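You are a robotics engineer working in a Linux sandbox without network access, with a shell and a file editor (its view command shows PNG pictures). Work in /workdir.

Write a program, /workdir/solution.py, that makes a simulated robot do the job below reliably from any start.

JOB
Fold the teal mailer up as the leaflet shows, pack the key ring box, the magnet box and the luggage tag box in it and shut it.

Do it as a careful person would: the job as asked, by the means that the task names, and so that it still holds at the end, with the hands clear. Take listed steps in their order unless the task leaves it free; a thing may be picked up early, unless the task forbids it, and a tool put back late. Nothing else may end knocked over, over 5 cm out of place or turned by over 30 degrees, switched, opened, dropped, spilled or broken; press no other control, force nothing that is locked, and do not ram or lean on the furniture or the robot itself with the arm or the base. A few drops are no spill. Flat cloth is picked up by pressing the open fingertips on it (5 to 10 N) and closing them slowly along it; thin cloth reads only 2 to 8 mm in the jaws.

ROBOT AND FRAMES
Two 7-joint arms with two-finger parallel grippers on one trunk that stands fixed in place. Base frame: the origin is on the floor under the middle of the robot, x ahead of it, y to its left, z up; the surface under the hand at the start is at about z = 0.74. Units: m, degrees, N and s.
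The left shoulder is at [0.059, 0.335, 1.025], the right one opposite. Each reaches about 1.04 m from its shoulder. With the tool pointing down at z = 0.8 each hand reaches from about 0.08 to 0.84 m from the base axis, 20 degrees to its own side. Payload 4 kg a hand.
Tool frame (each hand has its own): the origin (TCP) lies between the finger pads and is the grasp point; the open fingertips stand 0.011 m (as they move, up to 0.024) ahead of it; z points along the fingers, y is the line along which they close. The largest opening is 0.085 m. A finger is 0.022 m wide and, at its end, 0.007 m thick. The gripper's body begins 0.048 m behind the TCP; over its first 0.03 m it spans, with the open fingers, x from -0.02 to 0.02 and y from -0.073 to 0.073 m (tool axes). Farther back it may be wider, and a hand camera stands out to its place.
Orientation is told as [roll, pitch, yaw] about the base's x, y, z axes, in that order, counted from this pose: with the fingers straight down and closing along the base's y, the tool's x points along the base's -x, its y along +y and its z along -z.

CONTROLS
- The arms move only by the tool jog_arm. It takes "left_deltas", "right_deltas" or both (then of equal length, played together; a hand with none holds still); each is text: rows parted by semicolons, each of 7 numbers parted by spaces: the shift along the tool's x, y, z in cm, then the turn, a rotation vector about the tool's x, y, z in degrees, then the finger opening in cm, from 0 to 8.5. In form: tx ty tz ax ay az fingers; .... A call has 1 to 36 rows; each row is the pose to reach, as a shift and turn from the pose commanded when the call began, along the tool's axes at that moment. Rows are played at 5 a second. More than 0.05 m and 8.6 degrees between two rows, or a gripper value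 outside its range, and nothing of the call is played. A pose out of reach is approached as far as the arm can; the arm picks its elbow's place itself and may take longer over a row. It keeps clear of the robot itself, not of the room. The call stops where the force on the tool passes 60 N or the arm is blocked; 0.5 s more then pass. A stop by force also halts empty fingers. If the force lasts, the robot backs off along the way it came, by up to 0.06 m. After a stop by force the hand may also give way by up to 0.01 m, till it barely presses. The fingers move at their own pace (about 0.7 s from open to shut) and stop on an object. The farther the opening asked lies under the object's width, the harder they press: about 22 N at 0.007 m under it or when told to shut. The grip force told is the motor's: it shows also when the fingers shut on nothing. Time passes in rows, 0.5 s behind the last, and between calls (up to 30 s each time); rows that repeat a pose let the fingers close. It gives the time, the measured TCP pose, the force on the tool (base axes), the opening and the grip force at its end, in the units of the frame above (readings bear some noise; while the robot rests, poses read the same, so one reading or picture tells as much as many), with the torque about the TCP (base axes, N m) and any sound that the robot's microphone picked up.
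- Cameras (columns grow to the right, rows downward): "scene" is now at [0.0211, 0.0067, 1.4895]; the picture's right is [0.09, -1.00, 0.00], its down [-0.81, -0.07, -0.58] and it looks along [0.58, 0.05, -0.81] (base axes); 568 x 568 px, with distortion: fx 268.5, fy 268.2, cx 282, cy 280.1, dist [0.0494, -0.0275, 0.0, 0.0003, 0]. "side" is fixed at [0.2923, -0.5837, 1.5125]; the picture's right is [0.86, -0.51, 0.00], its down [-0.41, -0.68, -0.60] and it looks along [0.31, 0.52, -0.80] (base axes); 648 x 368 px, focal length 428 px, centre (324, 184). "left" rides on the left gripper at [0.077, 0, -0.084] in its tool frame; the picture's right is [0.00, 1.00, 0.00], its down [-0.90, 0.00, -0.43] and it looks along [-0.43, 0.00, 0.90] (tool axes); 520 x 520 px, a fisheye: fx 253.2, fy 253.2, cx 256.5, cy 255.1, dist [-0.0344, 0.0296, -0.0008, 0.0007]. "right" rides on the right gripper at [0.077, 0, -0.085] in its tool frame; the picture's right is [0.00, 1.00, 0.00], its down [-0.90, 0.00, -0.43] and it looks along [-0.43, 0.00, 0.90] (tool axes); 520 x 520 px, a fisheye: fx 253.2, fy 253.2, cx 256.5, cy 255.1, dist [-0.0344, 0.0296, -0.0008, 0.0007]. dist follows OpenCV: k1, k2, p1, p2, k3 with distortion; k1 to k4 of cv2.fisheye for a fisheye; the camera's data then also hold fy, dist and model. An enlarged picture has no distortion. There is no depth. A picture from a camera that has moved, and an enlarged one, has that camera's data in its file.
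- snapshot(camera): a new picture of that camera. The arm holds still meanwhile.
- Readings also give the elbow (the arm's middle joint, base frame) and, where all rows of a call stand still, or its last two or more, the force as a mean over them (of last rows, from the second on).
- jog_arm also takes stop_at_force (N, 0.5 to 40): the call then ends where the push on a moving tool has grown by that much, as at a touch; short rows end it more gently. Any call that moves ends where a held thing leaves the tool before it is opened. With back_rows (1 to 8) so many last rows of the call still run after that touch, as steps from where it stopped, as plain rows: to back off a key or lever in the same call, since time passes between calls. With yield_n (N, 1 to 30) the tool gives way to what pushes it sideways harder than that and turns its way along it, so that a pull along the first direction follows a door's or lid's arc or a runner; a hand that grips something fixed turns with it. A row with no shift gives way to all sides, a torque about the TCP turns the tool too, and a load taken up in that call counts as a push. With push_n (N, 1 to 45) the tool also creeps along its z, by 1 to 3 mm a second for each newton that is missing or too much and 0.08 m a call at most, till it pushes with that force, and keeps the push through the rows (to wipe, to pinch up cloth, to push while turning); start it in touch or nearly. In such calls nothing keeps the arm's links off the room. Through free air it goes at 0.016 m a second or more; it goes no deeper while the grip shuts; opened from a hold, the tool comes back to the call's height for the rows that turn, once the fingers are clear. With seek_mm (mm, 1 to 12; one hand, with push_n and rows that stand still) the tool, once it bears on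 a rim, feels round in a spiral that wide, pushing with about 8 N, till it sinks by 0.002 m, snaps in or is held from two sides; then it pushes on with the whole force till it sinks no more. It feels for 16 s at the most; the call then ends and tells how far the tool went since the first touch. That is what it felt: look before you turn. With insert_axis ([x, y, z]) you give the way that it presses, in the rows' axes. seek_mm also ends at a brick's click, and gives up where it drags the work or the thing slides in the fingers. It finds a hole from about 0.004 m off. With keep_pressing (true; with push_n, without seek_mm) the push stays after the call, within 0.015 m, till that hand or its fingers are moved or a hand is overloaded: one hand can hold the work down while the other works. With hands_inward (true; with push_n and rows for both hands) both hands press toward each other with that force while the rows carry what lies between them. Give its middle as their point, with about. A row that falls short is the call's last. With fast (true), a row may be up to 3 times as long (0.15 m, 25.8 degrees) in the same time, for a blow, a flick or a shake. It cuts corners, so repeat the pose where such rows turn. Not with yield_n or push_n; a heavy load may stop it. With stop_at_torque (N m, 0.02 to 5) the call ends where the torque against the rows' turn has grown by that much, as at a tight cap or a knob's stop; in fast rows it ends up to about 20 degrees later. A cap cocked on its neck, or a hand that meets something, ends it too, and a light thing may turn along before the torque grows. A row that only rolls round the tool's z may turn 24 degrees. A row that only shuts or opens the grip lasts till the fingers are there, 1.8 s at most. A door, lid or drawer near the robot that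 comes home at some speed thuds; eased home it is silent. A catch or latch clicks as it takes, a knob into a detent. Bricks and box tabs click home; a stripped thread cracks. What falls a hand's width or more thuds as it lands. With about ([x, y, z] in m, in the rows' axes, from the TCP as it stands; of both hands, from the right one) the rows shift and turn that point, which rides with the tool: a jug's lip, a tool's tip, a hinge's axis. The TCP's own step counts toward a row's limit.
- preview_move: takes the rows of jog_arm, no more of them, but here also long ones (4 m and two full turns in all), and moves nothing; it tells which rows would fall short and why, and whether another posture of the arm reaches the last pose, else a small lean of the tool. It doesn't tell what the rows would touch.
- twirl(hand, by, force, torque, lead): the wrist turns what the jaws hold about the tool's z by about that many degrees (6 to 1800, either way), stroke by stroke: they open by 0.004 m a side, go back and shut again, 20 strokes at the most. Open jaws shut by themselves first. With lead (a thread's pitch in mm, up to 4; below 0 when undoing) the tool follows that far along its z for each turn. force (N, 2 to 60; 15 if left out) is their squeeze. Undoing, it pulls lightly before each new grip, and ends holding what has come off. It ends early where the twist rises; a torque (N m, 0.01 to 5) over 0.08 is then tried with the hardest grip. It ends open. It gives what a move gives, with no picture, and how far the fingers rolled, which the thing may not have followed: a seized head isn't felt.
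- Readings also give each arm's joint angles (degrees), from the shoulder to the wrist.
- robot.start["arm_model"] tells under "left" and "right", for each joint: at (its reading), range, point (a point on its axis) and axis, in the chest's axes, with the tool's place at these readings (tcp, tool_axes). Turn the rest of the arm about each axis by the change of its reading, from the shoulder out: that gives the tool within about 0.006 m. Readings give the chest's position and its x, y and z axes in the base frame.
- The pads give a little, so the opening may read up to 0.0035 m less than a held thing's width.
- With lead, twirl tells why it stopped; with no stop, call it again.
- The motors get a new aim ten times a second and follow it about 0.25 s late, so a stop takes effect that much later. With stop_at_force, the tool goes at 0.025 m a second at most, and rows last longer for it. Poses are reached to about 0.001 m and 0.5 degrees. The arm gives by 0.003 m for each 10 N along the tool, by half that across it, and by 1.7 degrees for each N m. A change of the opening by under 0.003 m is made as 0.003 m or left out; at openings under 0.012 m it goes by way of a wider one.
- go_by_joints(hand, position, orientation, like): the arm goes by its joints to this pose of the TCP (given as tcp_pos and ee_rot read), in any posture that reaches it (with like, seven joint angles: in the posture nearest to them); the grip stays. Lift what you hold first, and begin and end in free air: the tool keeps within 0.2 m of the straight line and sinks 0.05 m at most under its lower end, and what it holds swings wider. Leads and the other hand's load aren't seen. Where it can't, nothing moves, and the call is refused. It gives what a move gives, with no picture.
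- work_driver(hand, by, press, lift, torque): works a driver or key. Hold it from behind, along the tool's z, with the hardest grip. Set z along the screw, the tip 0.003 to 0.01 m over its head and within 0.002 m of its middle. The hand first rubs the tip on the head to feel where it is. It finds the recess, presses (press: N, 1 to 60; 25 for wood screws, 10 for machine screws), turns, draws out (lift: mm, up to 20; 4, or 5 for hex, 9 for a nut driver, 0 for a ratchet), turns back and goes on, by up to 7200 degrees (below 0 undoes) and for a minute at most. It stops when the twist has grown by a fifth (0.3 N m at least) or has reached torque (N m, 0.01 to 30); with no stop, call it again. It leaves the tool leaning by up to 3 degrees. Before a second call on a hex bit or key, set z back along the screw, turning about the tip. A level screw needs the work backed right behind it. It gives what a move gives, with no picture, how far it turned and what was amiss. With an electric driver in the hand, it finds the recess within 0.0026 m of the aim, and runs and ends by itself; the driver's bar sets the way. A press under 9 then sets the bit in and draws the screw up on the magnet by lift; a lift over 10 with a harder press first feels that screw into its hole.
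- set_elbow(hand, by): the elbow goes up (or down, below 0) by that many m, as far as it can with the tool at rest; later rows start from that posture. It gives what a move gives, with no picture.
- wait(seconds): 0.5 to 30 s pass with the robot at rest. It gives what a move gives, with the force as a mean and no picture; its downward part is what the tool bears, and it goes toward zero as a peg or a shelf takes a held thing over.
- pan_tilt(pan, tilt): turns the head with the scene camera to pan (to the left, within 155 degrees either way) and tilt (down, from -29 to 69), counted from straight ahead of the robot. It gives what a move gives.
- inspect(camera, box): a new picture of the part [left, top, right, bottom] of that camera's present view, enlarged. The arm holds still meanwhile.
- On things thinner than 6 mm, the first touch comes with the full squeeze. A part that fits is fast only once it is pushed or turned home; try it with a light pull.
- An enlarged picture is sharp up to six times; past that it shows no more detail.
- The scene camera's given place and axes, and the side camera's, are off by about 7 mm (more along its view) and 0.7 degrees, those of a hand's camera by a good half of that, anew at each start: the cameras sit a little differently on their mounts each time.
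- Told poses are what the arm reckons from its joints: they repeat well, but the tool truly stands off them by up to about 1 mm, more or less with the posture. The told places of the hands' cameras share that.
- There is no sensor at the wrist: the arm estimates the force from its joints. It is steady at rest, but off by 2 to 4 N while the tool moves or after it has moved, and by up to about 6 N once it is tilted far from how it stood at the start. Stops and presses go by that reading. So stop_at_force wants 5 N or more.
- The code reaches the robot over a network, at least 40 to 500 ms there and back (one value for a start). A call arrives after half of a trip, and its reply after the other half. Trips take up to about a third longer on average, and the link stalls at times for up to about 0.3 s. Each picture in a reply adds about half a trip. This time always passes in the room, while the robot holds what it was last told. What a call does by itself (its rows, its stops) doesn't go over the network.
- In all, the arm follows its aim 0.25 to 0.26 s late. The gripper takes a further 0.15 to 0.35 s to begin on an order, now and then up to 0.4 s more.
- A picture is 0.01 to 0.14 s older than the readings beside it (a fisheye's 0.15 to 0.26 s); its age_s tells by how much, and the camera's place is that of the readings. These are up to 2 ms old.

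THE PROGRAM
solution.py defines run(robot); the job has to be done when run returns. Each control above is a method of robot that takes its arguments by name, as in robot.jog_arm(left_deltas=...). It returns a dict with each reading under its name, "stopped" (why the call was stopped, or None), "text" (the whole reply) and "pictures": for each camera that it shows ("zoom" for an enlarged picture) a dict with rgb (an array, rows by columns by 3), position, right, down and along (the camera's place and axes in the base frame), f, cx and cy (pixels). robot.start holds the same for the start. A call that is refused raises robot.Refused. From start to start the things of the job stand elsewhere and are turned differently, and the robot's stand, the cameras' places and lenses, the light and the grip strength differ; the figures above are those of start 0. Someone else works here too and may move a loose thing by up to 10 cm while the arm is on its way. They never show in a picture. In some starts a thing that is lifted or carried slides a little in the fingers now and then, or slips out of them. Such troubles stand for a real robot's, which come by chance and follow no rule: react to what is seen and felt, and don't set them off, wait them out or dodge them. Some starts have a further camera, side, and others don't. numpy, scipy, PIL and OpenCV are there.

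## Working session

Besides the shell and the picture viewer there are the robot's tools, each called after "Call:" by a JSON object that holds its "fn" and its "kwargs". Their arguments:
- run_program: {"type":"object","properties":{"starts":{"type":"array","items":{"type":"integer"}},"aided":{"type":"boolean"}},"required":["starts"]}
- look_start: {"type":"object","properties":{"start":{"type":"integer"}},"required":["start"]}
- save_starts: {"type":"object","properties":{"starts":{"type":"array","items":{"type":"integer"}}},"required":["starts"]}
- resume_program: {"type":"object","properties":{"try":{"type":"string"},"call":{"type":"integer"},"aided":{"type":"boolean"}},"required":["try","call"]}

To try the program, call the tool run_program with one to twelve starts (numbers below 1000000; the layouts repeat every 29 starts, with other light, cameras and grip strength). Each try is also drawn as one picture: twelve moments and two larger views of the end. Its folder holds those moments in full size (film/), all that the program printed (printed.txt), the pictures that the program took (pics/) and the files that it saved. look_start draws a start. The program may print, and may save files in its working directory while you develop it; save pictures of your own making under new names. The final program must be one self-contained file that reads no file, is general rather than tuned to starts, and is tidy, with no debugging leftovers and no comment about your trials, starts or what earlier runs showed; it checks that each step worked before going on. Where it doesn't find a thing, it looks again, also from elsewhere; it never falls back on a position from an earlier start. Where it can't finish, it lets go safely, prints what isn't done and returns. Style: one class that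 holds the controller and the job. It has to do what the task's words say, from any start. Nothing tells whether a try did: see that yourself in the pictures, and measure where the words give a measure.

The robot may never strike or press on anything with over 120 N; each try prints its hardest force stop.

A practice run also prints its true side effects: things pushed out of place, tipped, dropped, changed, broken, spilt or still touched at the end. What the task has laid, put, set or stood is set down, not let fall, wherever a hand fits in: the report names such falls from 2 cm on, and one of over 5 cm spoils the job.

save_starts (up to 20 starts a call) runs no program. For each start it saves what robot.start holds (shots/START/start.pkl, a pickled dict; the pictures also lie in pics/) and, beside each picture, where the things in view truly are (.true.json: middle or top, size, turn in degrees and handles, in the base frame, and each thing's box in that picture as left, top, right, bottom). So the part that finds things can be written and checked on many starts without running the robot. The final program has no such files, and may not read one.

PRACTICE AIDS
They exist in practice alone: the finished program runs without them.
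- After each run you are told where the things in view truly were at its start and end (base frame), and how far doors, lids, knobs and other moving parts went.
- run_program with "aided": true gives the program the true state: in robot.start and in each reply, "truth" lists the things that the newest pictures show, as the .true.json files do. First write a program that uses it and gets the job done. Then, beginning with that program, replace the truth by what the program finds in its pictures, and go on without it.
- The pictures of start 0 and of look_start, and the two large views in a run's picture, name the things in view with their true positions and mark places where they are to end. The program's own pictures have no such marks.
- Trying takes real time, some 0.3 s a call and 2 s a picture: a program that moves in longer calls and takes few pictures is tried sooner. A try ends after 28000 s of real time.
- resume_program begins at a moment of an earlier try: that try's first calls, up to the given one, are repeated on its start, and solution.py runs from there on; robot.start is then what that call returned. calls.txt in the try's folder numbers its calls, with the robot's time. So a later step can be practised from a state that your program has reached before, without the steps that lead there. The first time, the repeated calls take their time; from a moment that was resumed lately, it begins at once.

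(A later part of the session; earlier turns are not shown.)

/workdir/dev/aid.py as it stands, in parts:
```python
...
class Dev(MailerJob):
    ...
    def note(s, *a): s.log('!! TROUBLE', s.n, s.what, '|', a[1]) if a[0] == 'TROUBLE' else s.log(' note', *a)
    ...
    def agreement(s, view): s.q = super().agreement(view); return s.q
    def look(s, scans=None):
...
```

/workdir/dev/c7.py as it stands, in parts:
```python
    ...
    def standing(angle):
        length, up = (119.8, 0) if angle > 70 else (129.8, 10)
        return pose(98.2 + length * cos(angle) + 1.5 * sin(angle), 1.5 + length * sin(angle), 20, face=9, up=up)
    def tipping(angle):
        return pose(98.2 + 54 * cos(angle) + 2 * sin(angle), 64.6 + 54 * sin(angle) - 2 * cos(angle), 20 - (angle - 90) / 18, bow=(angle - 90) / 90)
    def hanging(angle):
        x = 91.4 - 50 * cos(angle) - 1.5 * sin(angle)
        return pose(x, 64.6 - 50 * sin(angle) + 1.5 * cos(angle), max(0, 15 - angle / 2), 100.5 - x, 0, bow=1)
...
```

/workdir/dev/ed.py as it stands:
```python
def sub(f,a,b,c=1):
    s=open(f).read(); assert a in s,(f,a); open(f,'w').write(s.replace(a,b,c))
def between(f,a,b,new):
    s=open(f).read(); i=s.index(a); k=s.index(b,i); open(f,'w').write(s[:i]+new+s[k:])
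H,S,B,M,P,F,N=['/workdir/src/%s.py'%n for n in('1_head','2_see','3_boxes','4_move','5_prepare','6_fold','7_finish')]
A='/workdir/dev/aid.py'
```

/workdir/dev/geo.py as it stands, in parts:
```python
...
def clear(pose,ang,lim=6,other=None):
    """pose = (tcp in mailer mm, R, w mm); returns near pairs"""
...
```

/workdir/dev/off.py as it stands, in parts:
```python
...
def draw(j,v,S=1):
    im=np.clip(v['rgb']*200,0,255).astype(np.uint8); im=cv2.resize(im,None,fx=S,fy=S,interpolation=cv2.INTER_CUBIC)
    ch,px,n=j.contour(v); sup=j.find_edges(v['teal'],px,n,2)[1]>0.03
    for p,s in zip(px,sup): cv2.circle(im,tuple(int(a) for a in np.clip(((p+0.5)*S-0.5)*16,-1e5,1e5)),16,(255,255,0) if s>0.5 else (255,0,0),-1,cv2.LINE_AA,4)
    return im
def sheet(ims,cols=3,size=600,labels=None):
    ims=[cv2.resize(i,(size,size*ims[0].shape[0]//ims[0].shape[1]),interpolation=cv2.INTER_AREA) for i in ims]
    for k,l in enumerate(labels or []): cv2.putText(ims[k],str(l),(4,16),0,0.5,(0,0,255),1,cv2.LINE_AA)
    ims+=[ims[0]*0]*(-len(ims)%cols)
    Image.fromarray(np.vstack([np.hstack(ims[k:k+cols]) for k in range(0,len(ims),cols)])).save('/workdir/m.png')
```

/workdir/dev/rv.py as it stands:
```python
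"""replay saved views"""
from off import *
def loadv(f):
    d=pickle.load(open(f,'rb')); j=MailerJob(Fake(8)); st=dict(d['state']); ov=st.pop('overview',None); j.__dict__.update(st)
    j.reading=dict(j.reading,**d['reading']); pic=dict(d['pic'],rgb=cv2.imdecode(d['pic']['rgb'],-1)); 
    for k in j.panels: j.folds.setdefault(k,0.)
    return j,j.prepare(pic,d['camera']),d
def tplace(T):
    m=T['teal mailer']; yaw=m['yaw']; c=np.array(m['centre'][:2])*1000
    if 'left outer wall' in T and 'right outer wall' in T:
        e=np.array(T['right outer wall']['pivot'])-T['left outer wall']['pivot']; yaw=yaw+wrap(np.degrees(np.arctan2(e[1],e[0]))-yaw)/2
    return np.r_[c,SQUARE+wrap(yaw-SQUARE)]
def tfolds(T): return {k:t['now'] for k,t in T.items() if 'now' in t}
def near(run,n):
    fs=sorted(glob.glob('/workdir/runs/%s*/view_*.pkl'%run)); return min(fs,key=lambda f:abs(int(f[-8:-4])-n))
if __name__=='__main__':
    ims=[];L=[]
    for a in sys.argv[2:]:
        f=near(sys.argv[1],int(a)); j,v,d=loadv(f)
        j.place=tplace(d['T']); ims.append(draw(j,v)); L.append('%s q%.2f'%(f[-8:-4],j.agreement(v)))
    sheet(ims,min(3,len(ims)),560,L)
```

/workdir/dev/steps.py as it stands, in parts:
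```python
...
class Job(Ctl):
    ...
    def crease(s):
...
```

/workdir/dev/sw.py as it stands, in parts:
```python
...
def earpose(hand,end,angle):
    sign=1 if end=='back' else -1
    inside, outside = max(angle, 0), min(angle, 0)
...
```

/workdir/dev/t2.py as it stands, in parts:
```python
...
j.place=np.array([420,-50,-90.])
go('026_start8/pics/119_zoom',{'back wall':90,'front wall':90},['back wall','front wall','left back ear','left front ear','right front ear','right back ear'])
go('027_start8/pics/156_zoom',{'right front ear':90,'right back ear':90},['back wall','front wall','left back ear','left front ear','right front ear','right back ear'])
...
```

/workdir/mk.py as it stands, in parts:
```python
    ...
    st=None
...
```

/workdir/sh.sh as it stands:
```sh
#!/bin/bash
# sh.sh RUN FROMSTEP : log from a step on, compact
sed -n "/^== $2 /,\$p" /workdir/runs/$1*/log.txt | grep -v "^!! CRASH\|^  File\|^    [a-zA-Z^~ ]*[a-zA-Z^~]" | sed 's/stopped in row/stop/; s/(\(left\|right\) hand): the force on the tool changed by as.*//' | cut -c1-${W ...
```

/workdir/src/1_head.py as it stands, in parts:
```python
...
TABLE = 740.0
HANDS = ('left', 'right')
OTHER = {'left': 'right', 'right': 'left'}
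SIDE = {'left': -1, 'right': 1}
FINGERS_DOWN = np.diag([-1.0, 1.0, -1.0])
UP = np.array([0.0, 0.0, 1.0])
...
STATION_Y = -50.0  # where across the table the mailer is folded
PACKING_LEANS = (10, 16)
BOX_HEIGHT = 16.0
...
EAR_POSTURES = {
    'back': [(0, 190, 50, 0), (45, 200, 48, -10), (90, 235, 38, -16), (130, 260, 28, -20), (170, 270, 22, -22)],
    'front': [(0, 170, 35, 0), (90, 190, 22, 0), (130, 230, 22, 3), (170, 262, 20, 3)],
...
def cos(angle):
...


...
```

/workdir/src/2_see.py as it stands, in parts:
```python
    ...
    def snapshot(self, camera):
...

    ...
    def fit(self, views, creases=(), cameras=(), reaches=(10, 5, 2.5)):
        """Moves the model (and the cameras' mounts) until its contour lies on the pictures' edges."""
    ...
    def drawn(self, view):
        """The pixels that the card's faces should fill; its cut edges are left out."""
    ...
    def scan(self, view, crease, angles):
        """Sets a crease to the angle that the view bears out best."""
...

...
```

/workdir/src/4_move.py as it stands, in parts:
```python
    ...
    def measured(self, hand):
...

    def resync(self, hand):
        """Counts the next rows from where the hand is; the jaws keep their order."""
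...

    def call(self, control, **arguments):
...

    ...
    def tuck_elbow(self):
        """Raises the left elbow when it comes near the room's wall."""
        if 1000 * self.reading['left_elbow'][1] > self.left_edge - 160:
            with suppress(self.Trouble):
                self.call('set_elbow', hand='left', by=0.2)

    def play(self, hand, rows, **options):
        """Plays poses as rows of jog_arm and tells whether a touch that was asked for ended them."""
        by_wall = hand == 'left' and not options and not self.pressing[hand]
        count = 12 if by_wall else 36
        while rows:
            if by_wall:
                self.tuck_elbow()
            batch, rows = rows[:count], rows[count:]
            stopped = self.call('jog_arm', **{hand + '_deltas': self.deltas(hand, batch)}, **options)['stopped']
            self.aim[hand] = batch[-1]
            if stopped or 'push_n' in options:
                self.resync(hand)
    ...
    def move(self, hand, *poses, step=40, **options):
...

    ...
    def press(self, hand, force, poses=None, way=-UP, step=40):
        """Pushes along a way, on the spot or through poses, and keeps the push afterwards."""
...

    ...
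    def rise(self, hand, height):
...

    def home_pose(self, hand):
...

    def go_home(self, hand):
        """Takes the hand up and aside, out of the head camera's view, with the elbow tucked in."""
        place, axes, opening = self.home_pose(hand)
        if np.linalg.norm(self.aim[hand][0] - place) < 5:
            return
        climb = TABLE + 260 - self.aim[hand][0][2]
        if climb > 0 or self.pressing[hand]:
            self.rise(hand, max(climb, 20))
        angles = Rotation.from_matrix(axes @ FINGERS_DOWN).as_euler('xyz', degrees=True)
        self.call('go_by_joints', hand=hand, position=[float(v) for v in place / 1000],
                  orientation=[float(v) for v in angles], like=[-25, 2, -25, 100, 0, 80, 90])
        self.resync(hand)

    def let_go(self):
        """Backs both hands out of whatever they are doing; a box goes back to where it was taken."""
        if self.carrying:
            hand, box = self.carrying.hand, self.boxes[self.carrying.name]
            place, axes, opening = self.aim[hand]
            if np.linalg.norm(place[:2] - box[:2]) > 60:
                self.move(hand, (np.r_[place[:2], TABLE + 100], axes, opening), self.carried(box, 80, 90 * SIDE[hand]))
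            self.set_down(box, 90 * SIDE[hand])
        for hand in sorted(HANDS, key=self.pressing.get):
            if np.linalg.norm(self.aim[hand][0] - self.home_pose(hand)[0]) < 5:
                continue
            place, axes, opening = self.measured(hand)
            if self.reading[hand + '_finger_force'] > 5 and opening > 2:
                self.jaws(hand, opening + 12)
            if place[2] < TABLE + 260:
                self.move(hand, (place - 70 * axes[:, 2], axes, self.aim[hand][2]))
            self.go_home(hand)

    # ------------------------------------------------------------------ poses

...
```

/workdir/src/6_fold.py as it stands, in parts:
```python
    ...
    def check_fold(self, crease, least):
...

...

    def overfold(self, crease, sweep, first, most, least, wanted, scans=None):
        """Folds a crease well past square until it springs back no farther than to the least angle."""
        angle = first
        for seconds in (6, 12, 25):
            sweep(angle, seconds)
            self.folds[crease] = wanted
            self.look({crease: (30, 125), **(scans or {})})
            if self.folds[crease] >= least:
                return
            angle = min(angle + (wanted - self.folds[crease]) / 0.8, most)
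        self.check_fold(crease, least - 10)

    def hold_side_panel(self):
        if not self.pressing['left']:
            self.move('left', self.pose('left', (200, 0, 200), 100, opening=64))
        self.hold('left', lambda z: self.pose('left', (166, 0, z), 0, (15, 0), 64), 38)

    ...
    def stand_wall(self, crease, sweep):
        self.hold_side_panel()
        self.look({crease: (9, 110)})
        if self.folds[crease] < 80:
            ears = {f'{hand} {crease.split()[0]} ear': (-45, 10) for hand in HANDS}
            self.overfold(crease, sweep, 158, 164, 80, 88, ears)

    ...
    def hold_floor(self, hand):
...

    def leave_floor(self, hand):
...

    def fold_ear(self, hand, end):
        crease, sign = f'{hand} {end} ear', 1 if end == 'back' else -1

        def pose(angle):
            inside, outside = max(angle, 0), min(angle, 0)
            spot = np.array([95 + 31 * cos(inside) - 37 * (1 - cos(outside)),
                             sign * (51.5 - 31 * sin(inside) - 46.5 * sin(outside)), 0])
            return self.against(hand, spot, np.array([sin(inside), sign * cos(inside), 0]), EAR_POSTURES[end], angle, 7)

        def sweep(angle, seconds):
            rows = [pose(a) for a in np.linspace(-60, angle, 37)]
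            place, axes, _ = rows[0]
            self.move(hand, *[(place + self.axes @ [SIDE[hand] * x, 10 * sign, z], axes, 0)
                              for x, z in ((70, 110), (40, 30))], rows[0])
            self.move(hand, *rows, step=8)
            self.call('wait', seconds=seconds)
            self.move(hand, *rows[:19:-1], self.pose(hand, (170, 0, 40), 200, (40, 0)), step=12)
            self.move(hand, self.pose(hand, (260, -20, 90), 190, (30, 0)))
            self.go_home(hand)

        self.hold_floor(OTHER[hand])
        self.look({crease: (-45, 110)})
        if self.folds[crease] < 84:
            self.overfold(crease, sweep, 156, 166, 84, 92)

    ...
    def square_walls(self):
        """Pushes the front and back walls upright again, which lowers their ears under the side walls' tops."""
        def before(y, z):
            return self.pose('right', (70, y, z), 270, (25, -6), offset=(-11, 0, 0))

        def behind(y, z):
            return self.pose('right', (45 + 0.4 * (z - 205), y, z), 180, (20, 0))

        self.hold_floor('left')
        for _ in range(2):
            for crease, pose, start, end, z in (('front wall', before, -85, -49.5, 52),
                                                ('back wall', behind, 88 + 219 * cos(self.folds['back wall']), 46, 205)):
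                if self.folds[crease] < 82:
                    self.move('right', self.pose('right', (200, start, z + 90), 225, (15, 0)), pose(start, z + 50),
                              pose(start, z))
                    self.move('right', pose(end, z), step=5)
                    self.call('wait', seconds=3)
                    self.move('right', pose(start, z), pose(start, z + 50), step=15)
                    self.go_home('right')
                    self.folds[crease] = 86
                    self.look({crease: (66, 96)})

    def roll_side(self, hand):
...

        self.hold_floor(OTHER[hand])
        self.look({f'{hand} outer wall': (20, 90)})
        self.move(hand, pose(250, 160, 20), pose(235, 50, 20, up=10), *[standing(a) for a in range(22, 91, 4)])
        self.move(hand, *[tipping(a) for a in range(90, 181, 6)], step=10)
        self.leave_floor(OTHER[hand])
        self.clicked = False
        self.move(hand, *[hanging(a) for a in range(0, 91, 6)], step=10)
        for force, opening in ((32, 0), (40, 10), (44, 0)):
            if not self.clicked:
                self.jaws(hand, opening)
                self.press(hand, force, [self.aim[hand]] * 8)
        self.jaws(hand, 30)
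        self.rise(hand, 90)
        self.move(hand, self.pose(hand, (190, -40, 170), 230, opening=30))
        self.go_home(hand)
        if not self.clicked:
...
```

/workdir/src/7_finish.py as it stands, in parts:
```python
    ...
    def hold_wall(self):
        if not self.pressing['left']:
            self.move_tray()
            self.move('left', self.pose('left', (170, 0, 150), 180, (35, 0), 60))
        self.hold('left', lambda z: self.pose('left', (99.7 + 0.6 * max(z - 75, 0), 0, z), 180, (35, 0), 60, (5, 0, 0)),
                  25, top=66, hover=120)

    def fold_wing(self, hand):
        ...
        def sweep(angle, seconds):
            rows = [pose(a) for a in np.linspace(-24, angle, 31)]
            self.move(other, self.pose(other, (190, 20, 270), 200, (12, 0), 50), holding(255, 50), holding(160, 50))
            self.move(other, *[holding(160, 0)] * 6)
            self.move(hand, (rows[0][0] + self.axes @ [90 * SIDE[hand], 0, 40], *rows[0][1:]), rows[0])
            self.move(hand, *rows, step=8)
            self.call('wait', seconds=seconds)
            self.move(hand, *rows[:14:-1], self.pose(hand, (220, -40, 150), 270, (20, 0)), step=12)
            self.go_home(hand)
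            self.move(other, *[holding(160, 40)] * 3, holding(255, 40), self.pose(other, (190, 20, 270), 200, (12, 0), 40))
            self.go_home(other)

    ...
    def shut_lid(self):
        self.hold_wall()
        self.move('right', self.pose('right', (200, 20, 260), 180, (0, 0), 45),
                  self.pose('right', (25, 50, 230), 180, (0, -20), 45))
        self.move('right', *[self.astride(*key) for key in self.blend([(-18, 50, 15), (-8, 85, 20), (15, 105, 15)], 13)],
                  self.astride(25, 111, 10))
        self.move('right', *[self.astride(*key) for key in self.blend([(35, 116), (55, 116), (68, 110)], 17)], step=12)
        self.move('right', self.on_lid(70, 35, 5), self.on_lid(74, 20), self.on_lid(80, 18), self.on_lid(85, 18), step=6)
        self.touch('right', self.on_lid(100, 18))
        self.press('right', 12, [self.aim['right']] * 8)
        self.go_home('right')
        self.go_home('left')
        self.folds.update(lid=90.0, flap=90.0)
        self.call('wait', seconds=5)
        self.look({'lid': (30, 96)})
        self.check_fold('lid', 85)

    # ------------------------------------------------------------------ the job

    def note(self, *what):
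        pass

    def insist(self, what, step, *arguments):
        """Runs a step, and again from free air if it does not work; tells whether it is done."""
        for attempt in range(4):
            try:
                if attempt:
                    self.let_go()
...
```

```bash
cd /workdir && cp -r src src_v2 && PYTHONPATH=dev python3 - <<'E'
from ed import *
sub(H,"""'back': [(0, 190, 50, 0), (45, 200, 48, -10), (90, 235, 38, -16), (130, 260, 28, -20), (170, 270, 22, -22)],""",
"""'back': [(0, 190, 52, 0), (45, 195, 54, -10), (90, 225, 46, -20), (130, 255, 30, -26), (170, 270, 20, -28)],""")
sub(H,"PACKING_LEANS =","""HOME_JOINTS = [-25, 2, -25, 100, 0, 80, 90]
FLIPPED_JOINTS = [17, 31, 18, 135, 52, -40, 45]  # the wrist bent the other way, which keeps the elbow in
PACKING_LEANS =""")
between(M,"    def go_home(self, hand):","    def let_go(self):",'''    def flipped_pose(self, hand):
        """The pose beside the mailer through which a hand begins and ends its work with the wrist flipped."""
        return self.pose(hand, (220, 70, 100), 195, (27, -35))

    def swing(self, hand, pose, joints):
        """Takes the hand through free air to a pose, in the posture nearest to these joint angles."""
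        angles = Rotation.from_matrix(pose[1] @ FINGERS_DOWN).as_euler('xyz', degrees=True)
        self.call('go_by_joints', hand=hand, position=[float(v) for v in pose[0] / 1000],
                  orientation=[float(v) for v in angles], like=joints)
        self.resync(hand)

    def go_home(self, hand):
        """Takes the hand up and aside, out of the head camera's view."""
        if np.linalg.norm(self.aim[hand][0] - self.home_pose(hand)[0]) < 5:
            return
        climb = TABLE + 260 - self.aim[hand][0][2]
        if climb > 0 or self.pressing[hand]:
            self.rise(hand, max(climb, 20))
        self.swing(hand, self.home_pose(hand), HOME_JOINTS)

''')
sub(M,"count = 12 if by_wall else 36","count = 8 if by_wall else 36")
sub(F,"self.pose('left', (166, 0, z), 0, (15, 0), 64), 38)","self.pose('left', (172, 0, z), 0, (24, 0), 64), 38)")
sub(F,"""            self.move(hand, *[(place + self.axes @ [SIDE[hand] * x, 10 * sign, z], axes, 0)
""","""            self.swing(hand, self.flipped_pose(hand), FLIPPED_JOINTS)
            self.move(hand, *[(place + self.axes @ [SIDE[hand] * x, 10 * sign, z], axes, 0)
""")
sub(F,"""            self.move(hand, self.pose(hand, (260, -20, 90), 190, (30, 0)))
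            self.go_home(hand)
""","""            self.move(hand, self.flipped_pose(hand))
            self.swing(hand, self.home_pose(hand), HOME_JOINTS)
""")
sub(F,"88 + 219 * cos(self.folds['back wall']), 46, 205)","88 + 219 * cos(self.folds['back wall']), 58, 205)")
between(F,"        self.hold_floor(OTHER[hand])\n        self.look({f'{hand} outer wall': (20, 90)})","        for force, opening in ((32, 0)",'''        def pinch():
            """Shuts the jaws on the double wall; lifting it and easing off lets the tab slide over the floor."""
            place, axes, _ = hanging(90)
            for _ in range(6):
                self.move(hand, *[(place, axes, 0)] * 3, *[(place + 6 * UP, axes, 0)] * 4)
                gap = self.measured(hand)[2]
                if gap < 10.5:
                    return
                self.move(hand, *[(place, axes, gap + 3)] * 4)

        self.hold_floor(OTHER[hand])
        self.look({f'{hand} outer wall': (20, 90)})
        self.swing(hand, self.flipped_pose(hand), FLIPPED_JOINTS)
        self.move(hand, pose(250, 130, 20), pose(235, 50, 20, up=10), *[standing(a) for a in range(22, 91, 4)])
        self.move(hand, *[tipping(a) for a in range(90, 181, 6)], step=10)
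        self.leave_floor(OTHER[hand])
        self.clicked = False
        self.move(hand, *[hanging(a) for a in range(0, 91, 6)], step=10)
        pinch()
''')
sub(N,"self.pose(hand, (220, -40, 150), 270, (20, 0)), step=12)","self.pose(hand, (220, -40, 150), 240, (20, 0)), step=12)")
E
cd dev && cat > c10.py <<'E'
from c8 import *
J.place=np.array([0,0,0.])
def loc(p): return (p[0]-[0,0,TABLE],p[1],p[2])
h='right'; W=J.flipped_pose(h)
def pose(x, z, lean, opening=60, face=6.3, up=0, bow=0):
    return J.pose(h, (x, -17 + 36 * bow, z), 270, (lean, -4 - 31 * bow), opening, (11, opening / 2 + face, -up))
for a in (30,40,50,84):
  print(a,[clear(loc(p),{'bw':88,'fw':90,'rbe':90,'rfe':90,'row':a},20) for p in [W]+J.between(W,pose(250,130,20))[::2]+J.between(pose(250,130,20),pose(235,50,20,up=10))])
X=J.pose(h,(170,0,40),200,(40,0))
print([clear(loc(p),{'bw':80,'fw':84,'rbe':85,'rfe':-22},20) for p in J.between(X,W)])
for end in ('back','front'):
    sign=1 if end=='back' else -1
    place,axes,_=earpose(h,end,-60); P=[W]+[(place+J.axes@[x_,10*sign,z],axes,0) for x_,z in ((70,110),(40,30))]+[earpose(h,end,-60)]
    for bw in (80,92): print(end,[clear(loc(p),{'bw':bw,'fw':88,'rbe':-22,'rfe':-22},20) for a,b in zip(P,P[1:]) for p in J.between(a,b,20)])
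E
python3 c10.py
```

```text
30 [{}, {}, {}, {}, {}, {}, {}, {}, {'sup:riw': 18.2, 'table': 15.9}]
40 [{}, {}, {}, {}, {}, {}, {}, {}, {'table': 15.9}]
50 [{}, {}, {}, {}, {}, {}, {}, {}, {'table': 15.9}]
84 [{}, {}, {}, {}, {}, {}, {}, {}, {'table': 15.9}]
[{}, {}, {}, {}, {}]
back [{}, {}, {}, {}, {}, {}, {}, {}, {}, {}, {}, {}, {'sup:rbe': 18.8, 'cpl:rbe': 18.5, 'table': 17.0}, {'sup:rbe': 15.5, 'lnk:rbe': 15.2, 'fol:rbe': 3.6, 'cpl:rbe': 1.7, 'cam:rlw': 13.5, 'table': 7.0}]
back [{}, {}, {}, {}, {}, {}, {}, {}, {}, {}, {}, {}, {'cpl:rbe': 19.9, 'table': 17.0}, {'fol:rbe': 5.9, 'cpl:rbe': 6.6, 'table': 7.0}]
front [{}, {}, {}, {}, {}, {}, {}, {}, {}, {}, {}, {}, {}, {}, {}, {}, {'fol:rfe': 18.8, 'cpl:rfe': 17.4, 'table': 17.0}, {'fol:rfe': 4.6, 'cpl:rfe': 5.3, 'table': 7.0}]
front [{}, {}, {}, {}, {}, {}, {}, {}, {}, {}, {}, {}, {}, {}, {}, {}, {'fol:rfe': 18.8, 'cpl:rfe': 17.4, 'table': 17.0}, {'fol:rfe': 4.6, 'cpl:rfe': 5.3, 'table': 7.0}]
```

```bash
cd /workdir/dev && cat > c11.py <<'E'
from rv import *
ims=[];L=[]
for run,n in (('051_start1/',498),('051_start7',579),('051_start7',244),('051_start0',999),('051_start3',999),('051_start10',999)):
    f=near(run,n); j,v,d=loadv(f); j.place=tplace(d['T']); j.folds.update({k:a for k,a in tfolds(d['T']).items() if k in j.folds}); ims.append(draw(j,v)); L.append(run+' %s q%.2f'%(f[-8:-4],j.agreement(v)))
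    c='front wall' if n==244 else 'lid'
    A=np.arange(30,126 if n==244 else 97,3.); sc=[];ag=[]
    for a in A:
        j.folds[c]=a; sc.append(v['evidence'][j.drawn(v)].sum()); ag.append(j.agreement(v))
    print(run,n,np.round(np.array(sc)-max(sc)).astype(int),'\n',np.round(100*np.array(ag)).astype(int))
sheet(ims,3,560,L)
E
python3 c11.py
```

```text
Traceback (most recent call last):
  File "/workdir/dev/c11.py", line 4, in <module>
    f=near(run,n); j,v,d=loadv(f); j.place=tplace(d['T']); j.folds.update({k:a for k,a in tfolds(d['T']).items() if k in j.folds}); ims.append(draw(j,v)); L.append(run+' %s q%.2f'%(f[-8:-4],j.agreement(v)))
  File "/workdir/dev/rv.py", line 15, in near
    fs=sorted(glob.glob('/workdir/runs/%s*/view_*.pkl'%run)); return min(fs,key=lambda f:abs(int(f[-8:-4])-n))
                                                                     ~~~^^^^^^^^^^^^^^^^^^^^^^^^^^^^^^^^^^^^^^
ValueError: min() iterable argument is empty
```

View /workdir/m.png

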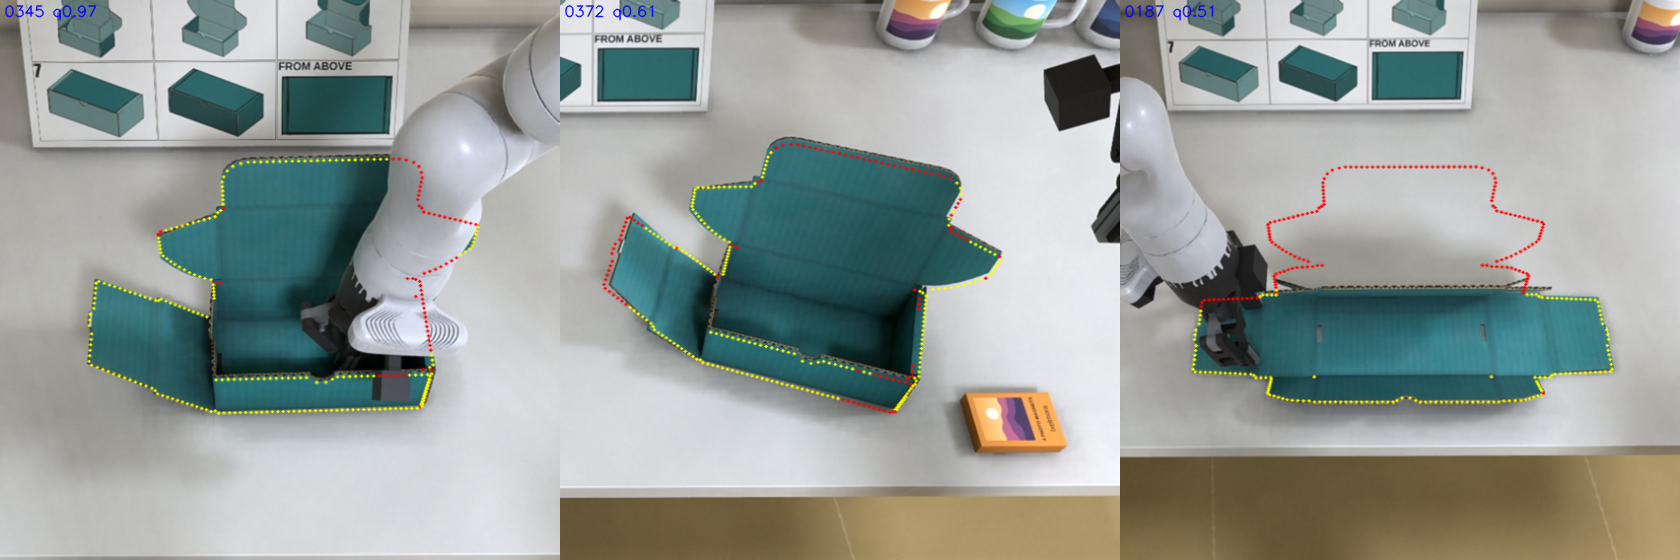

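```bash
cd /workdir/dev && sed -i "s#runs/%s\*/view#runs/%s/view#" rv.py && sed -i "s#051_start1/#051_start1#" c11.py && python3 c11.py
```

```text
051_start1 498 [-6243 -3601 -1008  -274  -302  -312  -326   -56   -69   -71   -47   -43   -36     0   -36  -425  -464  -378  -367  -378  -348  -328  -328] 
 [56 60 62 74 60 61 61 67 68 68 67 69 69 69 69 70 64 66 61 62 73 75 76]
051_start7 579 [-5628 -2767   -57  -131  -133   -73     0  -734  -938  -943  -931  -973  -996 -1015 -1074  -158   -96   -62   -78   -95   -38   -43   -43] 
 [70 75 92 92 91 91 92 90 90 89 90 90 91 92 92 92 93 93 84 89 94 94 94]
051_start7 244 [-10309  -9591  -8853  -8056  -7234  -6400  -5568  -4658  -3734  -2825  -1915  -1043   -880  -1443  -1382  -1353  -1312  -1291  -1231   -887      0   -451  -1075  -1169  -1093  -1084  -1060  -1052
  -1058  -1073  -1076  -1087] 
 [69 69 68 68 68 68 68 68 68 67 74 91 92 86 74 75 76 78 81 89 95 89 82 82 82 82 82 81 81 80 80 80]
051_start0 999 [-4345 -1690  -205  -148  -100   -75   -79  -697  -859  -841  -836  -914  -901  -910  -974  -231  -146   -66   -75   -79     0   -30   -30] 
 [74 78 95 97 92 95 96 95 94 94 94 94 96 96 96 96 96 96 85 87 97 96 97]
051_start3 999 [-5867 -3255  -508  -296  -271  -194  -153  -841 -1035 -1002  -987 -1016  -995 -1031 -1068  -165   -98   -30   -44   -51     0    -5    -5] 
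 [72 76 94 92 91 93 93 91 91 90 90 92 93 94 94 94 95 95 84 91 96 95 96]
051_start10 999 [-3800 -1043  -385  -398  -327  -251  -168  -878 -1010  -982  -999 -1048 -1040 -1059 -1141  -223   -28   -32   -41   -45   -10     0     0] 
 [77 92 79 93 92 94 94 94 92 92 92 93 94 95 95 94 84 86 94 95 96 96 96]
```

View /workdir/m.png

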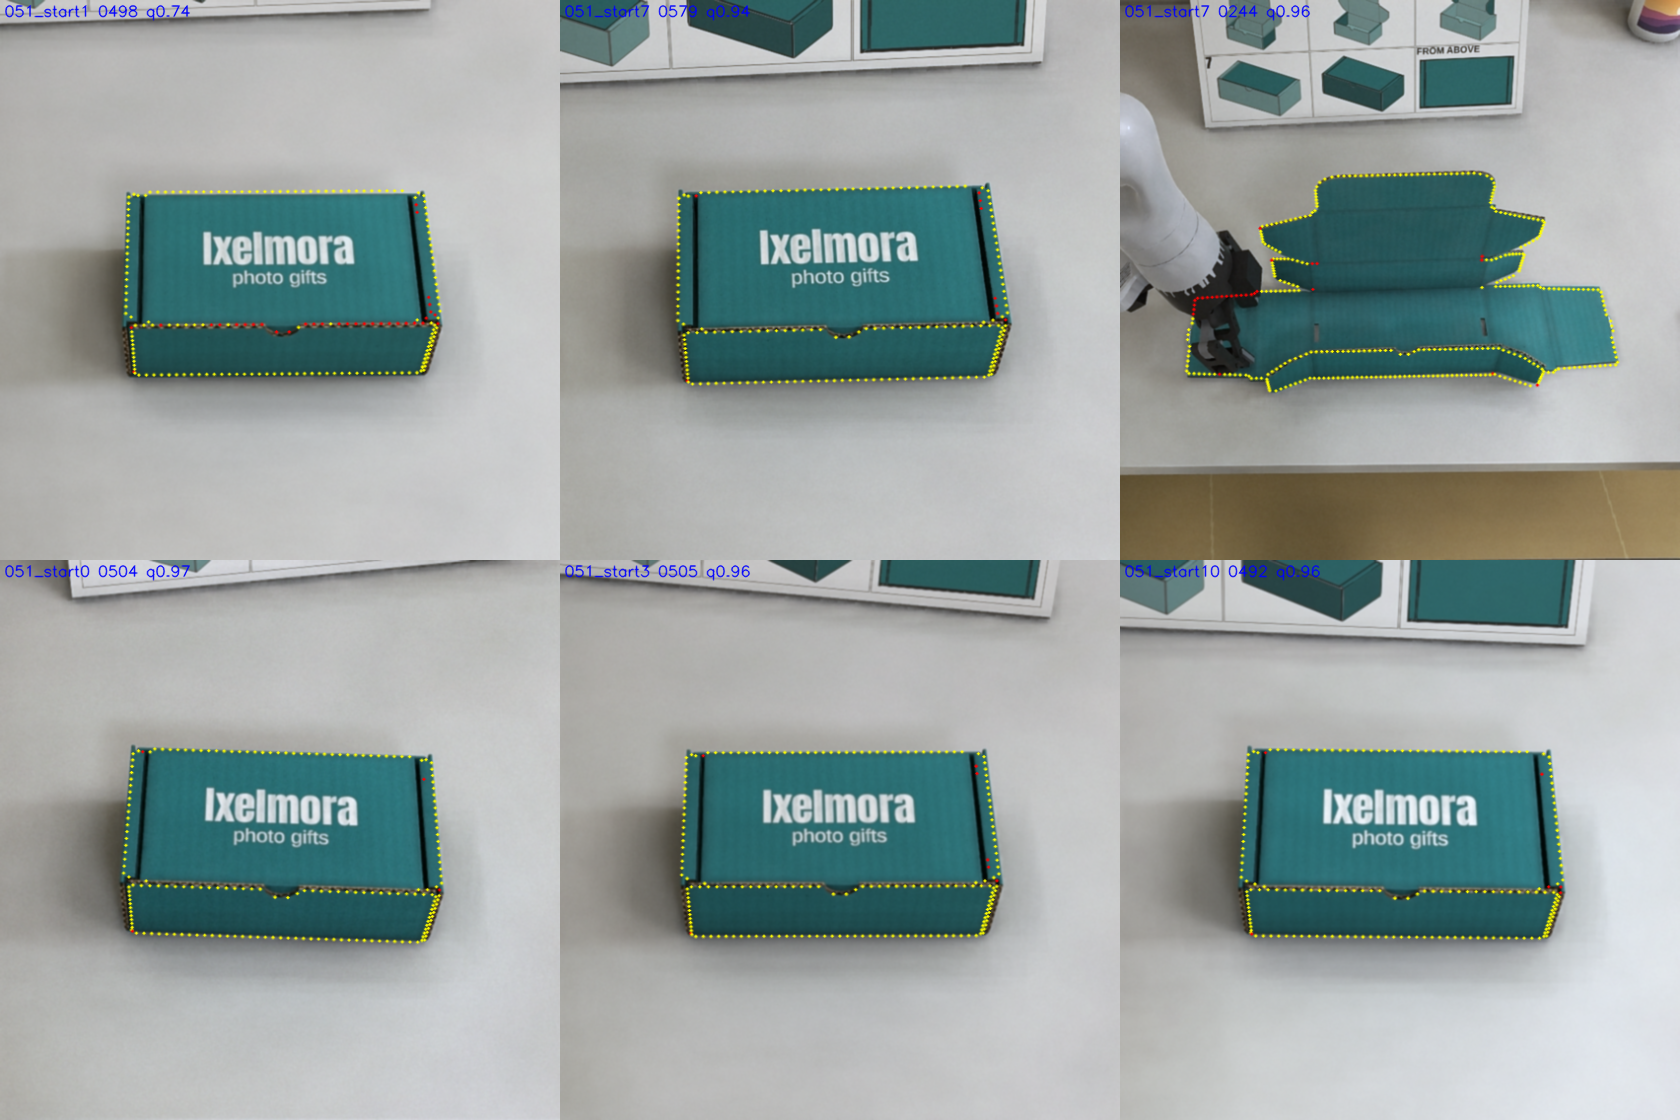

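```bash
cd /workdir/dev && cat > c12.py <<'E'
from rv import *
import re
def replay(run,n,pre={}):
    f=near(run,n); j,v,d=loadv(f); j.folds.update(pre); j.close_up=lambda *a,**k:v; j.snapshot=lambda c:v
    tf=tfolds(d['T']); 
    try: j.look(d['scans'])
    except j.Trouble: print('lost')
    e=j.place-tplace(d['T'])
    return e,{c:(round(j.folds[c]),round(tf.get(c,0))) for c in d['scans'] or {}},round(j.agreement(v),2)
if __name__=='__main__':
  print(replay('051_start7',244)); print(replay('051_start7',244,{'left front ear':-21,'right front ear':-21}))
  f=near('051_start7',244); j,v,d=loadv(f); print(j.place,tplace(d['T']),{k:round(a) for k,a in j.folds.items() if a})
  for reaches in ((12,6),(4,2.5)):
    j.fit([v],reaches=reaches); print(j.place)
    for c in ('back wall','front wall'):
        sc=[];A=np.arange(54,100,3.)
        for a in A: j.folds[c]=a; sc.append(v['evidence'][j.drawn(v)].sum())
        print(c,np.round(np.array(sc)-max(sc)).astype(int)); j.folds[c]=A[np.argmax(sc)]
E
python3 c12.py
```

```text
(array([ 0.7, -0.5,  0.9]), {'front wall': (63, 90), 'left front ear': (-9, -21), 'right front ear': (-3, -21)}, np.float64(0.94))
(array([ 1.7, -0.6,  0.7]), {'front wall': (89, 90), 'left front ear': (-22, -21), 'right front ear': (-20, -21)}, np.float64(0.97))
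[392.  -48.7 -90. ] [397.  -48.  -89.4] {'front wall': 88, 'back wall': 93, 'left back ear': -25, 'right back ear': -24}
[399.2 -48.5 -88.7]
back wall [-17977 -17863 -17680 -17212 -16373 -15298 -13973 -12578 -10981  -9153  -7082  -4643  -1925      0  -3034  -5892]
front wall [-1759 -1041  -461     0  -751 -1060 -1016  -993  -995  -967  -937  -223  -201 -1027 -1016  -964]
[398.1 -48.4 -88.6]
back wall [-17715 -17571 -17337 -16845 -15876 -14799 -13480 -12010 -10408  -8566  -6439  -3984  -1157      0  -3047  -5857]
front wall [-2365 -1620  -999  -469  -792 -1168 -1106 -1079 -1073 -1054 -1027  -710     0 -1012 -1091 -1072]
```

```bash
cd /workdir && nproc; W=190 ./sh.sh 051_start4 27 | head -24; for d in runs/051_*; do grep -A12 "^== 27" $d/log.txt | grep "jog left" | tail -2 | cut -c1-70 | tr '\n' ' '; grep -A12 "^== 27" $d/log.txt | grep look | tail -1 | cut -c1-60; done
```

```text
2
== 27 fold the flap (call 507)
 look 508 x1 [489. -47. -92.] err [-1.1  1.4 -0.1] q 0.97 {} tilt 0 | bw=90 fw=90 lbe=89 lfe=89 liw=86 low=90 lwt=93 lw=89 rbe=89 rfe=89 riw=85 row=90 rwt=95 rw=93
   509 jog left tip [-168.8    0.5  151.5] F [ 0.2  0.4 -0.1] w 60.5 q [-19  36 -32 103 -24  44 102]  
   510 jog left tip [-129.6    0.4  119.1] F [-2.   0.6 -1. ] w 60.5 q [-14  40 -32 104 -25  37 101]  
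 look 511 x1 [489. -47. -92.] err [-1.1  1.3 -0.1] q 0.97 {} tilt 0 | bw=90 fw=90 lbe=89 lfe=89 liw=86 low=90 lwt=93 lw=89 rbe=89 rfe=89 riw=85 row=90 rwt=95 rw=93
   512 jog left tip [-102.4    0.4   73.6] F [-0.5  0.7  0.4] w 60.5 q [-10  46 -33 105 -25  29 101]  
   513 jog left tip [-102.6    1.4   61.1] F [-1.7  2.4  5.8] w 61.2 q [-11  48 -33 105 -24  28 102]  
!! TROUBLE 513 fold the flap | the left hand met nothing where it should
   514 jog left tip [-142.1    1.6  120. ] F [-0.4  0.2 -1.5] w 60.5 q [-16  40 -33 104 -24  38 102]  
   515 jog left tip [-142.7    0.9  246.5] F [-0.4 -0.5 -0.7] w 60.5 q [-17  28 -34  95 -24  56  93]  
   516 go_ left tip [-380.9 -152.8  321.2] F [ 0.8 -0.2 -1.4] w 60.5 q [-28  -2 -24 102  -1  80  94]  
 look 517 x1 [489. -47. -92.] err [-1.2  1.4 -0.1] q 0.97 {} tilt 0 | bw=90 fw=90 lbe=89 lfe=89 liw=86 low=90 lwt=93 lw=89 rbe=89 rfe=89 riw=85 row=90 rwt=95 rw=93
   518 jog left tip [-169.6    0.3  148.6] F [-1.  -0.4  0.7] w 60.5 q [-19  36 -32 103 -24  45 102]  
   519 jog left tip [-130.5    0.6  115.6] F [-1.   0.3 -2.1] w 60.5 q [-14  40 -32 104 -24  37 100]  
 look 520 x1 [489. -47. -92.] err [-1.1  1.4 -0.1] q 0.97 {} tilt 0 | bw=90 fw=90 lbe=89 lfe=89 liw=86 low=90 lwt=93 lw=89 rbe=89 rfe=89 riw=85 row=90 rwt=95 rw=93
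   521 jog left tip [-103.8    0.5   70.5] F [-0.6  0.7  0.7] w 60.5 q [-10  46 -32 105 -25  30 101]  
   522 jog left tip [-103.3    1.4   59.9] F [1.  0.6 3.4] w 51.3 q [-11  48 -33 105 -24  28 102] stop 9 
   523 jog left tip [-104.2    2.1   57.5] F [-1.6  3.8 22.4] w 62.3 q [-11  49 -33 105 -24  28 103]  
 look 524 x1 [489. -48. -92.] err [-1.3  1.2 -0.1] q 0.97 {} tilt 0 | bw=90 fw=90 lbe=90 lfe=90 liw=86 low=90 lwt=93 lw=89 rbe=89 rfe=89 riw=85 row=90 rwt=95 rw=93
 look 525 x1 [489. -48. -92.] err [-1.2  1.2 -0. ] q 0.97 {'l': (-2, 0), 'f': (5, 1)} tilt 0 | bw=90 fw=90 lbe=90 lfe=90 liw=86 low=90 lwt=93 lw=89 rbe=89 rfe=89 riw=85 row=90 rwt=95 rw=93
   526 jog right tip [ 19.2  51.  184.8] F [-0.2  0.6  0.4] w 44.9 q [ 16  39 -24  73  15  72  48]  
   527 jog right tip [ 19.5  51.  185. ] F [0.2 0.  0.8] w 3.2 q [ 16  39 -24  73  15  72  48]  
   528 jog right tip [ 18.6 102.1 138.6] F [2.4 3.4 4.8] w 2.8 q [  66   69   15  123  120   83 -106]  
   530 jog right tip [ 18.6  58.3 169.7] F [ 2.5  3.8 -0.8] w 3.2 q [ 63  38  10 130 117  53 -80]  
   475 jog left tip [-105.     0.5   60.2] F [2.2 1.2 1.6] w 60.1 q [-    476 jog left tip [-104.5    1.1   59.1] F [ 0.2  2.5 23.9] w 62.6 q  look 478 x1 [500. -51. -90.] err [ 1.4 -0.2  0.3] q 0.98 {'
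   472 jog left tip [-103.3   -0.4   60.8] F [-0.4  0.7  1.4] w 60.5 q    473 jog left tip [-104.8    2.1   57.8] F [-2.2  4.2 22.3] w 62.1 q  look 475 x1 [495. -50. -90.] err [-2.6  0.8  0.3] q 0.97 {'
   464 jog left tip [-104.5    1.2   60.7] F [-0.9  0.6  1.2] w 60.8 q    465 jog left tip [-104.8    2.5   57.7] F [-2.8  5.8 18.1] w 62.4 q  look 467 x1 [474. -51. -90.] err [-1.   0.1 -0.6] q 0.95 {'
   479 jog left tip [-104.1   -1.4   61.4] F [-0.1 -1.3  1.2] w 60.5 q    480 jog left tip [-104.     0.    59.9] F [-2.3  1.7 23.3] w 62.4 q  look 482 x1 [496. -51. -90.] err [-0.9 -1.1 -0.1] q 0.97 {'
   515 jog left tip [-142.7    0.9  246.5] F [-0.4 -0.5 -0.7] w 60.5 q    518 jog left tip [-169.6    0.3  148.6] F [-1.  -0.4  0.7] w 60.5 q  look 517 x1 [489. -47. -92.] err [-1.2  1.4 -0.1] q 0.97 {}
   553 jog left tip [-103.8    0.9   61.8] F [1.5 1.2 1.5] w 58.8 q [-    554 jog left tip [-104.1    1.2   58.4] F [-1.1  5.4 23.7] w 64.0 q  look 556 x1 [497. -57. -89.] err [ 1.3 -1.2 -0.7] q 0.97 {'
```

```bash
cd /workdir && PYTHONPATH=dev python3 - <<'E'
from ed import *
sub(N,"25, top=66, hover=120)","25, top=62, hover=120)")
sub(F,"""            self.folds[crease] = wanted
            self.look({crease: (30, 125), **(scans or {})})""","""            self.folds.update({crease: wanted, **dict.fromkeys(ears, -21.0)})
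            self.look({crease: (30, 125), **dict.fromkeys(ears, (-45, 10))})""")
sub(F,"def overfold(self, crease, sweep, first, most, least, wanted, scans=None):","def overfold(self, crease, sweep, first, most, least, wanted, ears=()):")
sub(F,"""            ears = {f'{hand} {crease.split()[0]} ear': (-45, 10) for hand in HANDS}
            self.overfold(crease, sweep, 158, 164, 80, 88, ears)""","""            self.overfold(crease, sweep, 158, 164, 80, 88, [f'{hand} {crease.split()[0]} ear' for hand in HANDS])""")
between(N,"        self.press('right', 12, [self.aim['right']] * 8)","    # ------------------------------------------------------------------ the job",'''        self.press('right', 12, [self.aim['right']] * 8)
        self.go_home('right')
        self.go_home('left')
        self.folds.update(lid=90.0, flap=90.0)
        self.loose = []
        self.move('right', self.pose('right', (220, 0, 50), 180, (45, 0)))
        self.call('wait', seconds=3)
        self.look()
        view = self.snapshot('right')
        self.go_home('right')
        self.fit([view], reaches=(4, 2))
        self.scan(view, 'lid', np.arange(93, 20, -3))
        self.scan(view, 'flap', np.arange(90, -10, -6))
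        self.note('shut', self.folds['lid'], self.folds['flap'], self.agreement(view))
        self.check_fold('lid', 83)
        self.check_fold('flap', 70)

''')
between(M,"            if place[2] < TABLE + 260:\n                self.move(hand, (place - 70","    # ------------------------------------------------------------------ poses",'''            with suppress(self.Trouble):
                if place[2] < TABLE + 260:
                    self.move(hand, (place - 70 * axes[:, 2], axes, self.aim[hand][2]))
            self.go_home(hand)

''')
E
grep -h "note" runs/051_*/log.txt | cut -c1-100 | head -50; python3 mk.py trust=0
```

```text
 note in hand key ring box [-0.3  2.4 -2.3] 0.8134543299674988 1.1141565652177519
 note corners -26.716942698968914 23.723887379731877 -39.96896510116865 40.30581100388973
 note in hand magnet box [-0.2  3.5 -1.4] 0.9219414591789246 1.2097085908856173
 note corners -28.877128522357683 27.00079895418398 -40.85508105461132 39.74593432288225
 note in hand luggage tag box [-0.2 -2.5 -4.4] 0.9158867597579956 6.891081044295092
 note corners -26.30275481229437 26.344117541203588 -39.0288070049109 45.37009415778631
 note in hand key ring box [ 0.6  3.7 -1.6] 0.7889249324798584 2.1511876991587995
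 note corners -25.08085703126609 25.357567034396578 -40.672243944328585 39.60103650152085
 note in hand magnet box [-0.5 -2.2 -0.8] 0.9082363247871399 1.4071050644985559
 note corners -28.400465705834048 27.584348303842475 -37.16055326134235 43.51328234764051
 note in hand luggage tag box [ 0.3 -1.2 -3.8] 0.9112053513526917 6.408611079224362
 note corners -26.470340500882152 25.615436193977285 -39.43869845629991 44.61437437314568
 note in hand key ring box [-0.2  1.8 -1.8] 0.7921412587165833 1.101589715186408
 note corners -25.593270453288852 24.5817203648221 -41.176019516378325 38.93323295914237
 note in hand magnet box [ 0.9  1.9 -0.3] 0.9145563840866089 1.558830087774261
 note corners -27.203632019483027 29.021738469129442 -41.607416894979075 39.23002330571901
 note in hand luggage tag box [-0.8  2.2 -1.7] 0.907127320766449 0.9191620145350257
 note corners -27.35305561276546 25.666728482044412 -45.50222868254637 39.12521910911499
 note in hand key ring box [ 1.1  2.4 -1.3] 0.8135913014411926 0.5972607320605597
 note corners -23.69421316444688 26.709342411112022 -40.9812168694816 39.27038314144428
 note in hand magnet box [-6.3  2.6  0.7] 0.9229919910430908 0.800194589108764
 note corners -33.358123809941134 23.035144085635388 -38.954588620892956 41.99680679949401
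 note in hand luggage tag box [ 1.7  2.8 -3.3] 0.9104399085044861 6.4079305415522905
 note corners -23.527148783757745 28.564801024829514 -41.523400359006175 42.53348988994072
 note in hand key ring box [-1.5 -0.1 -2.5] 0.810765266418457 1.0250193735858357
 note corners -26.63620600936106 23.51278768209001 -41.48530870538185 38.607727705713735
 note in hand magnet box [ 1.6  1.1 -0.8] 0.9189738631248474 0.7453595888764222
 note corners -26.599416172172546 28.687196667174184 -40.930960325069094 39.26581458426844
 note in hand luggage tag box [-1.2 -2.6 -1.6] 0.9154469966888428 7.3637773241286695
 note corners -26.326117895730736 26.25245895268467 -39.07353522439689 45.28339713772802
 note in hand key ring box [-1.6  1.2 -0.7] 0.7980226874351501 1.0341586979925408
 note corners -27.10087104286885 23.01931101624902 -39.79392453600385 40.28113418891293
 note in hand magnet box [ 1.1 -2.   1.2] 0.9266979098320007 0.5003670463906352
 note corners -26.399108768589336 29.01954545146538 -36.89553354452295 43.39171146341351
 note in hand luggage tag box [-1.  -4.1 -0.6] 0.9230450391769409 7.539707169235254
 note corners -27.13383256198254 25.732989903253632 -38.44004655528061 46.093781435951946
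```

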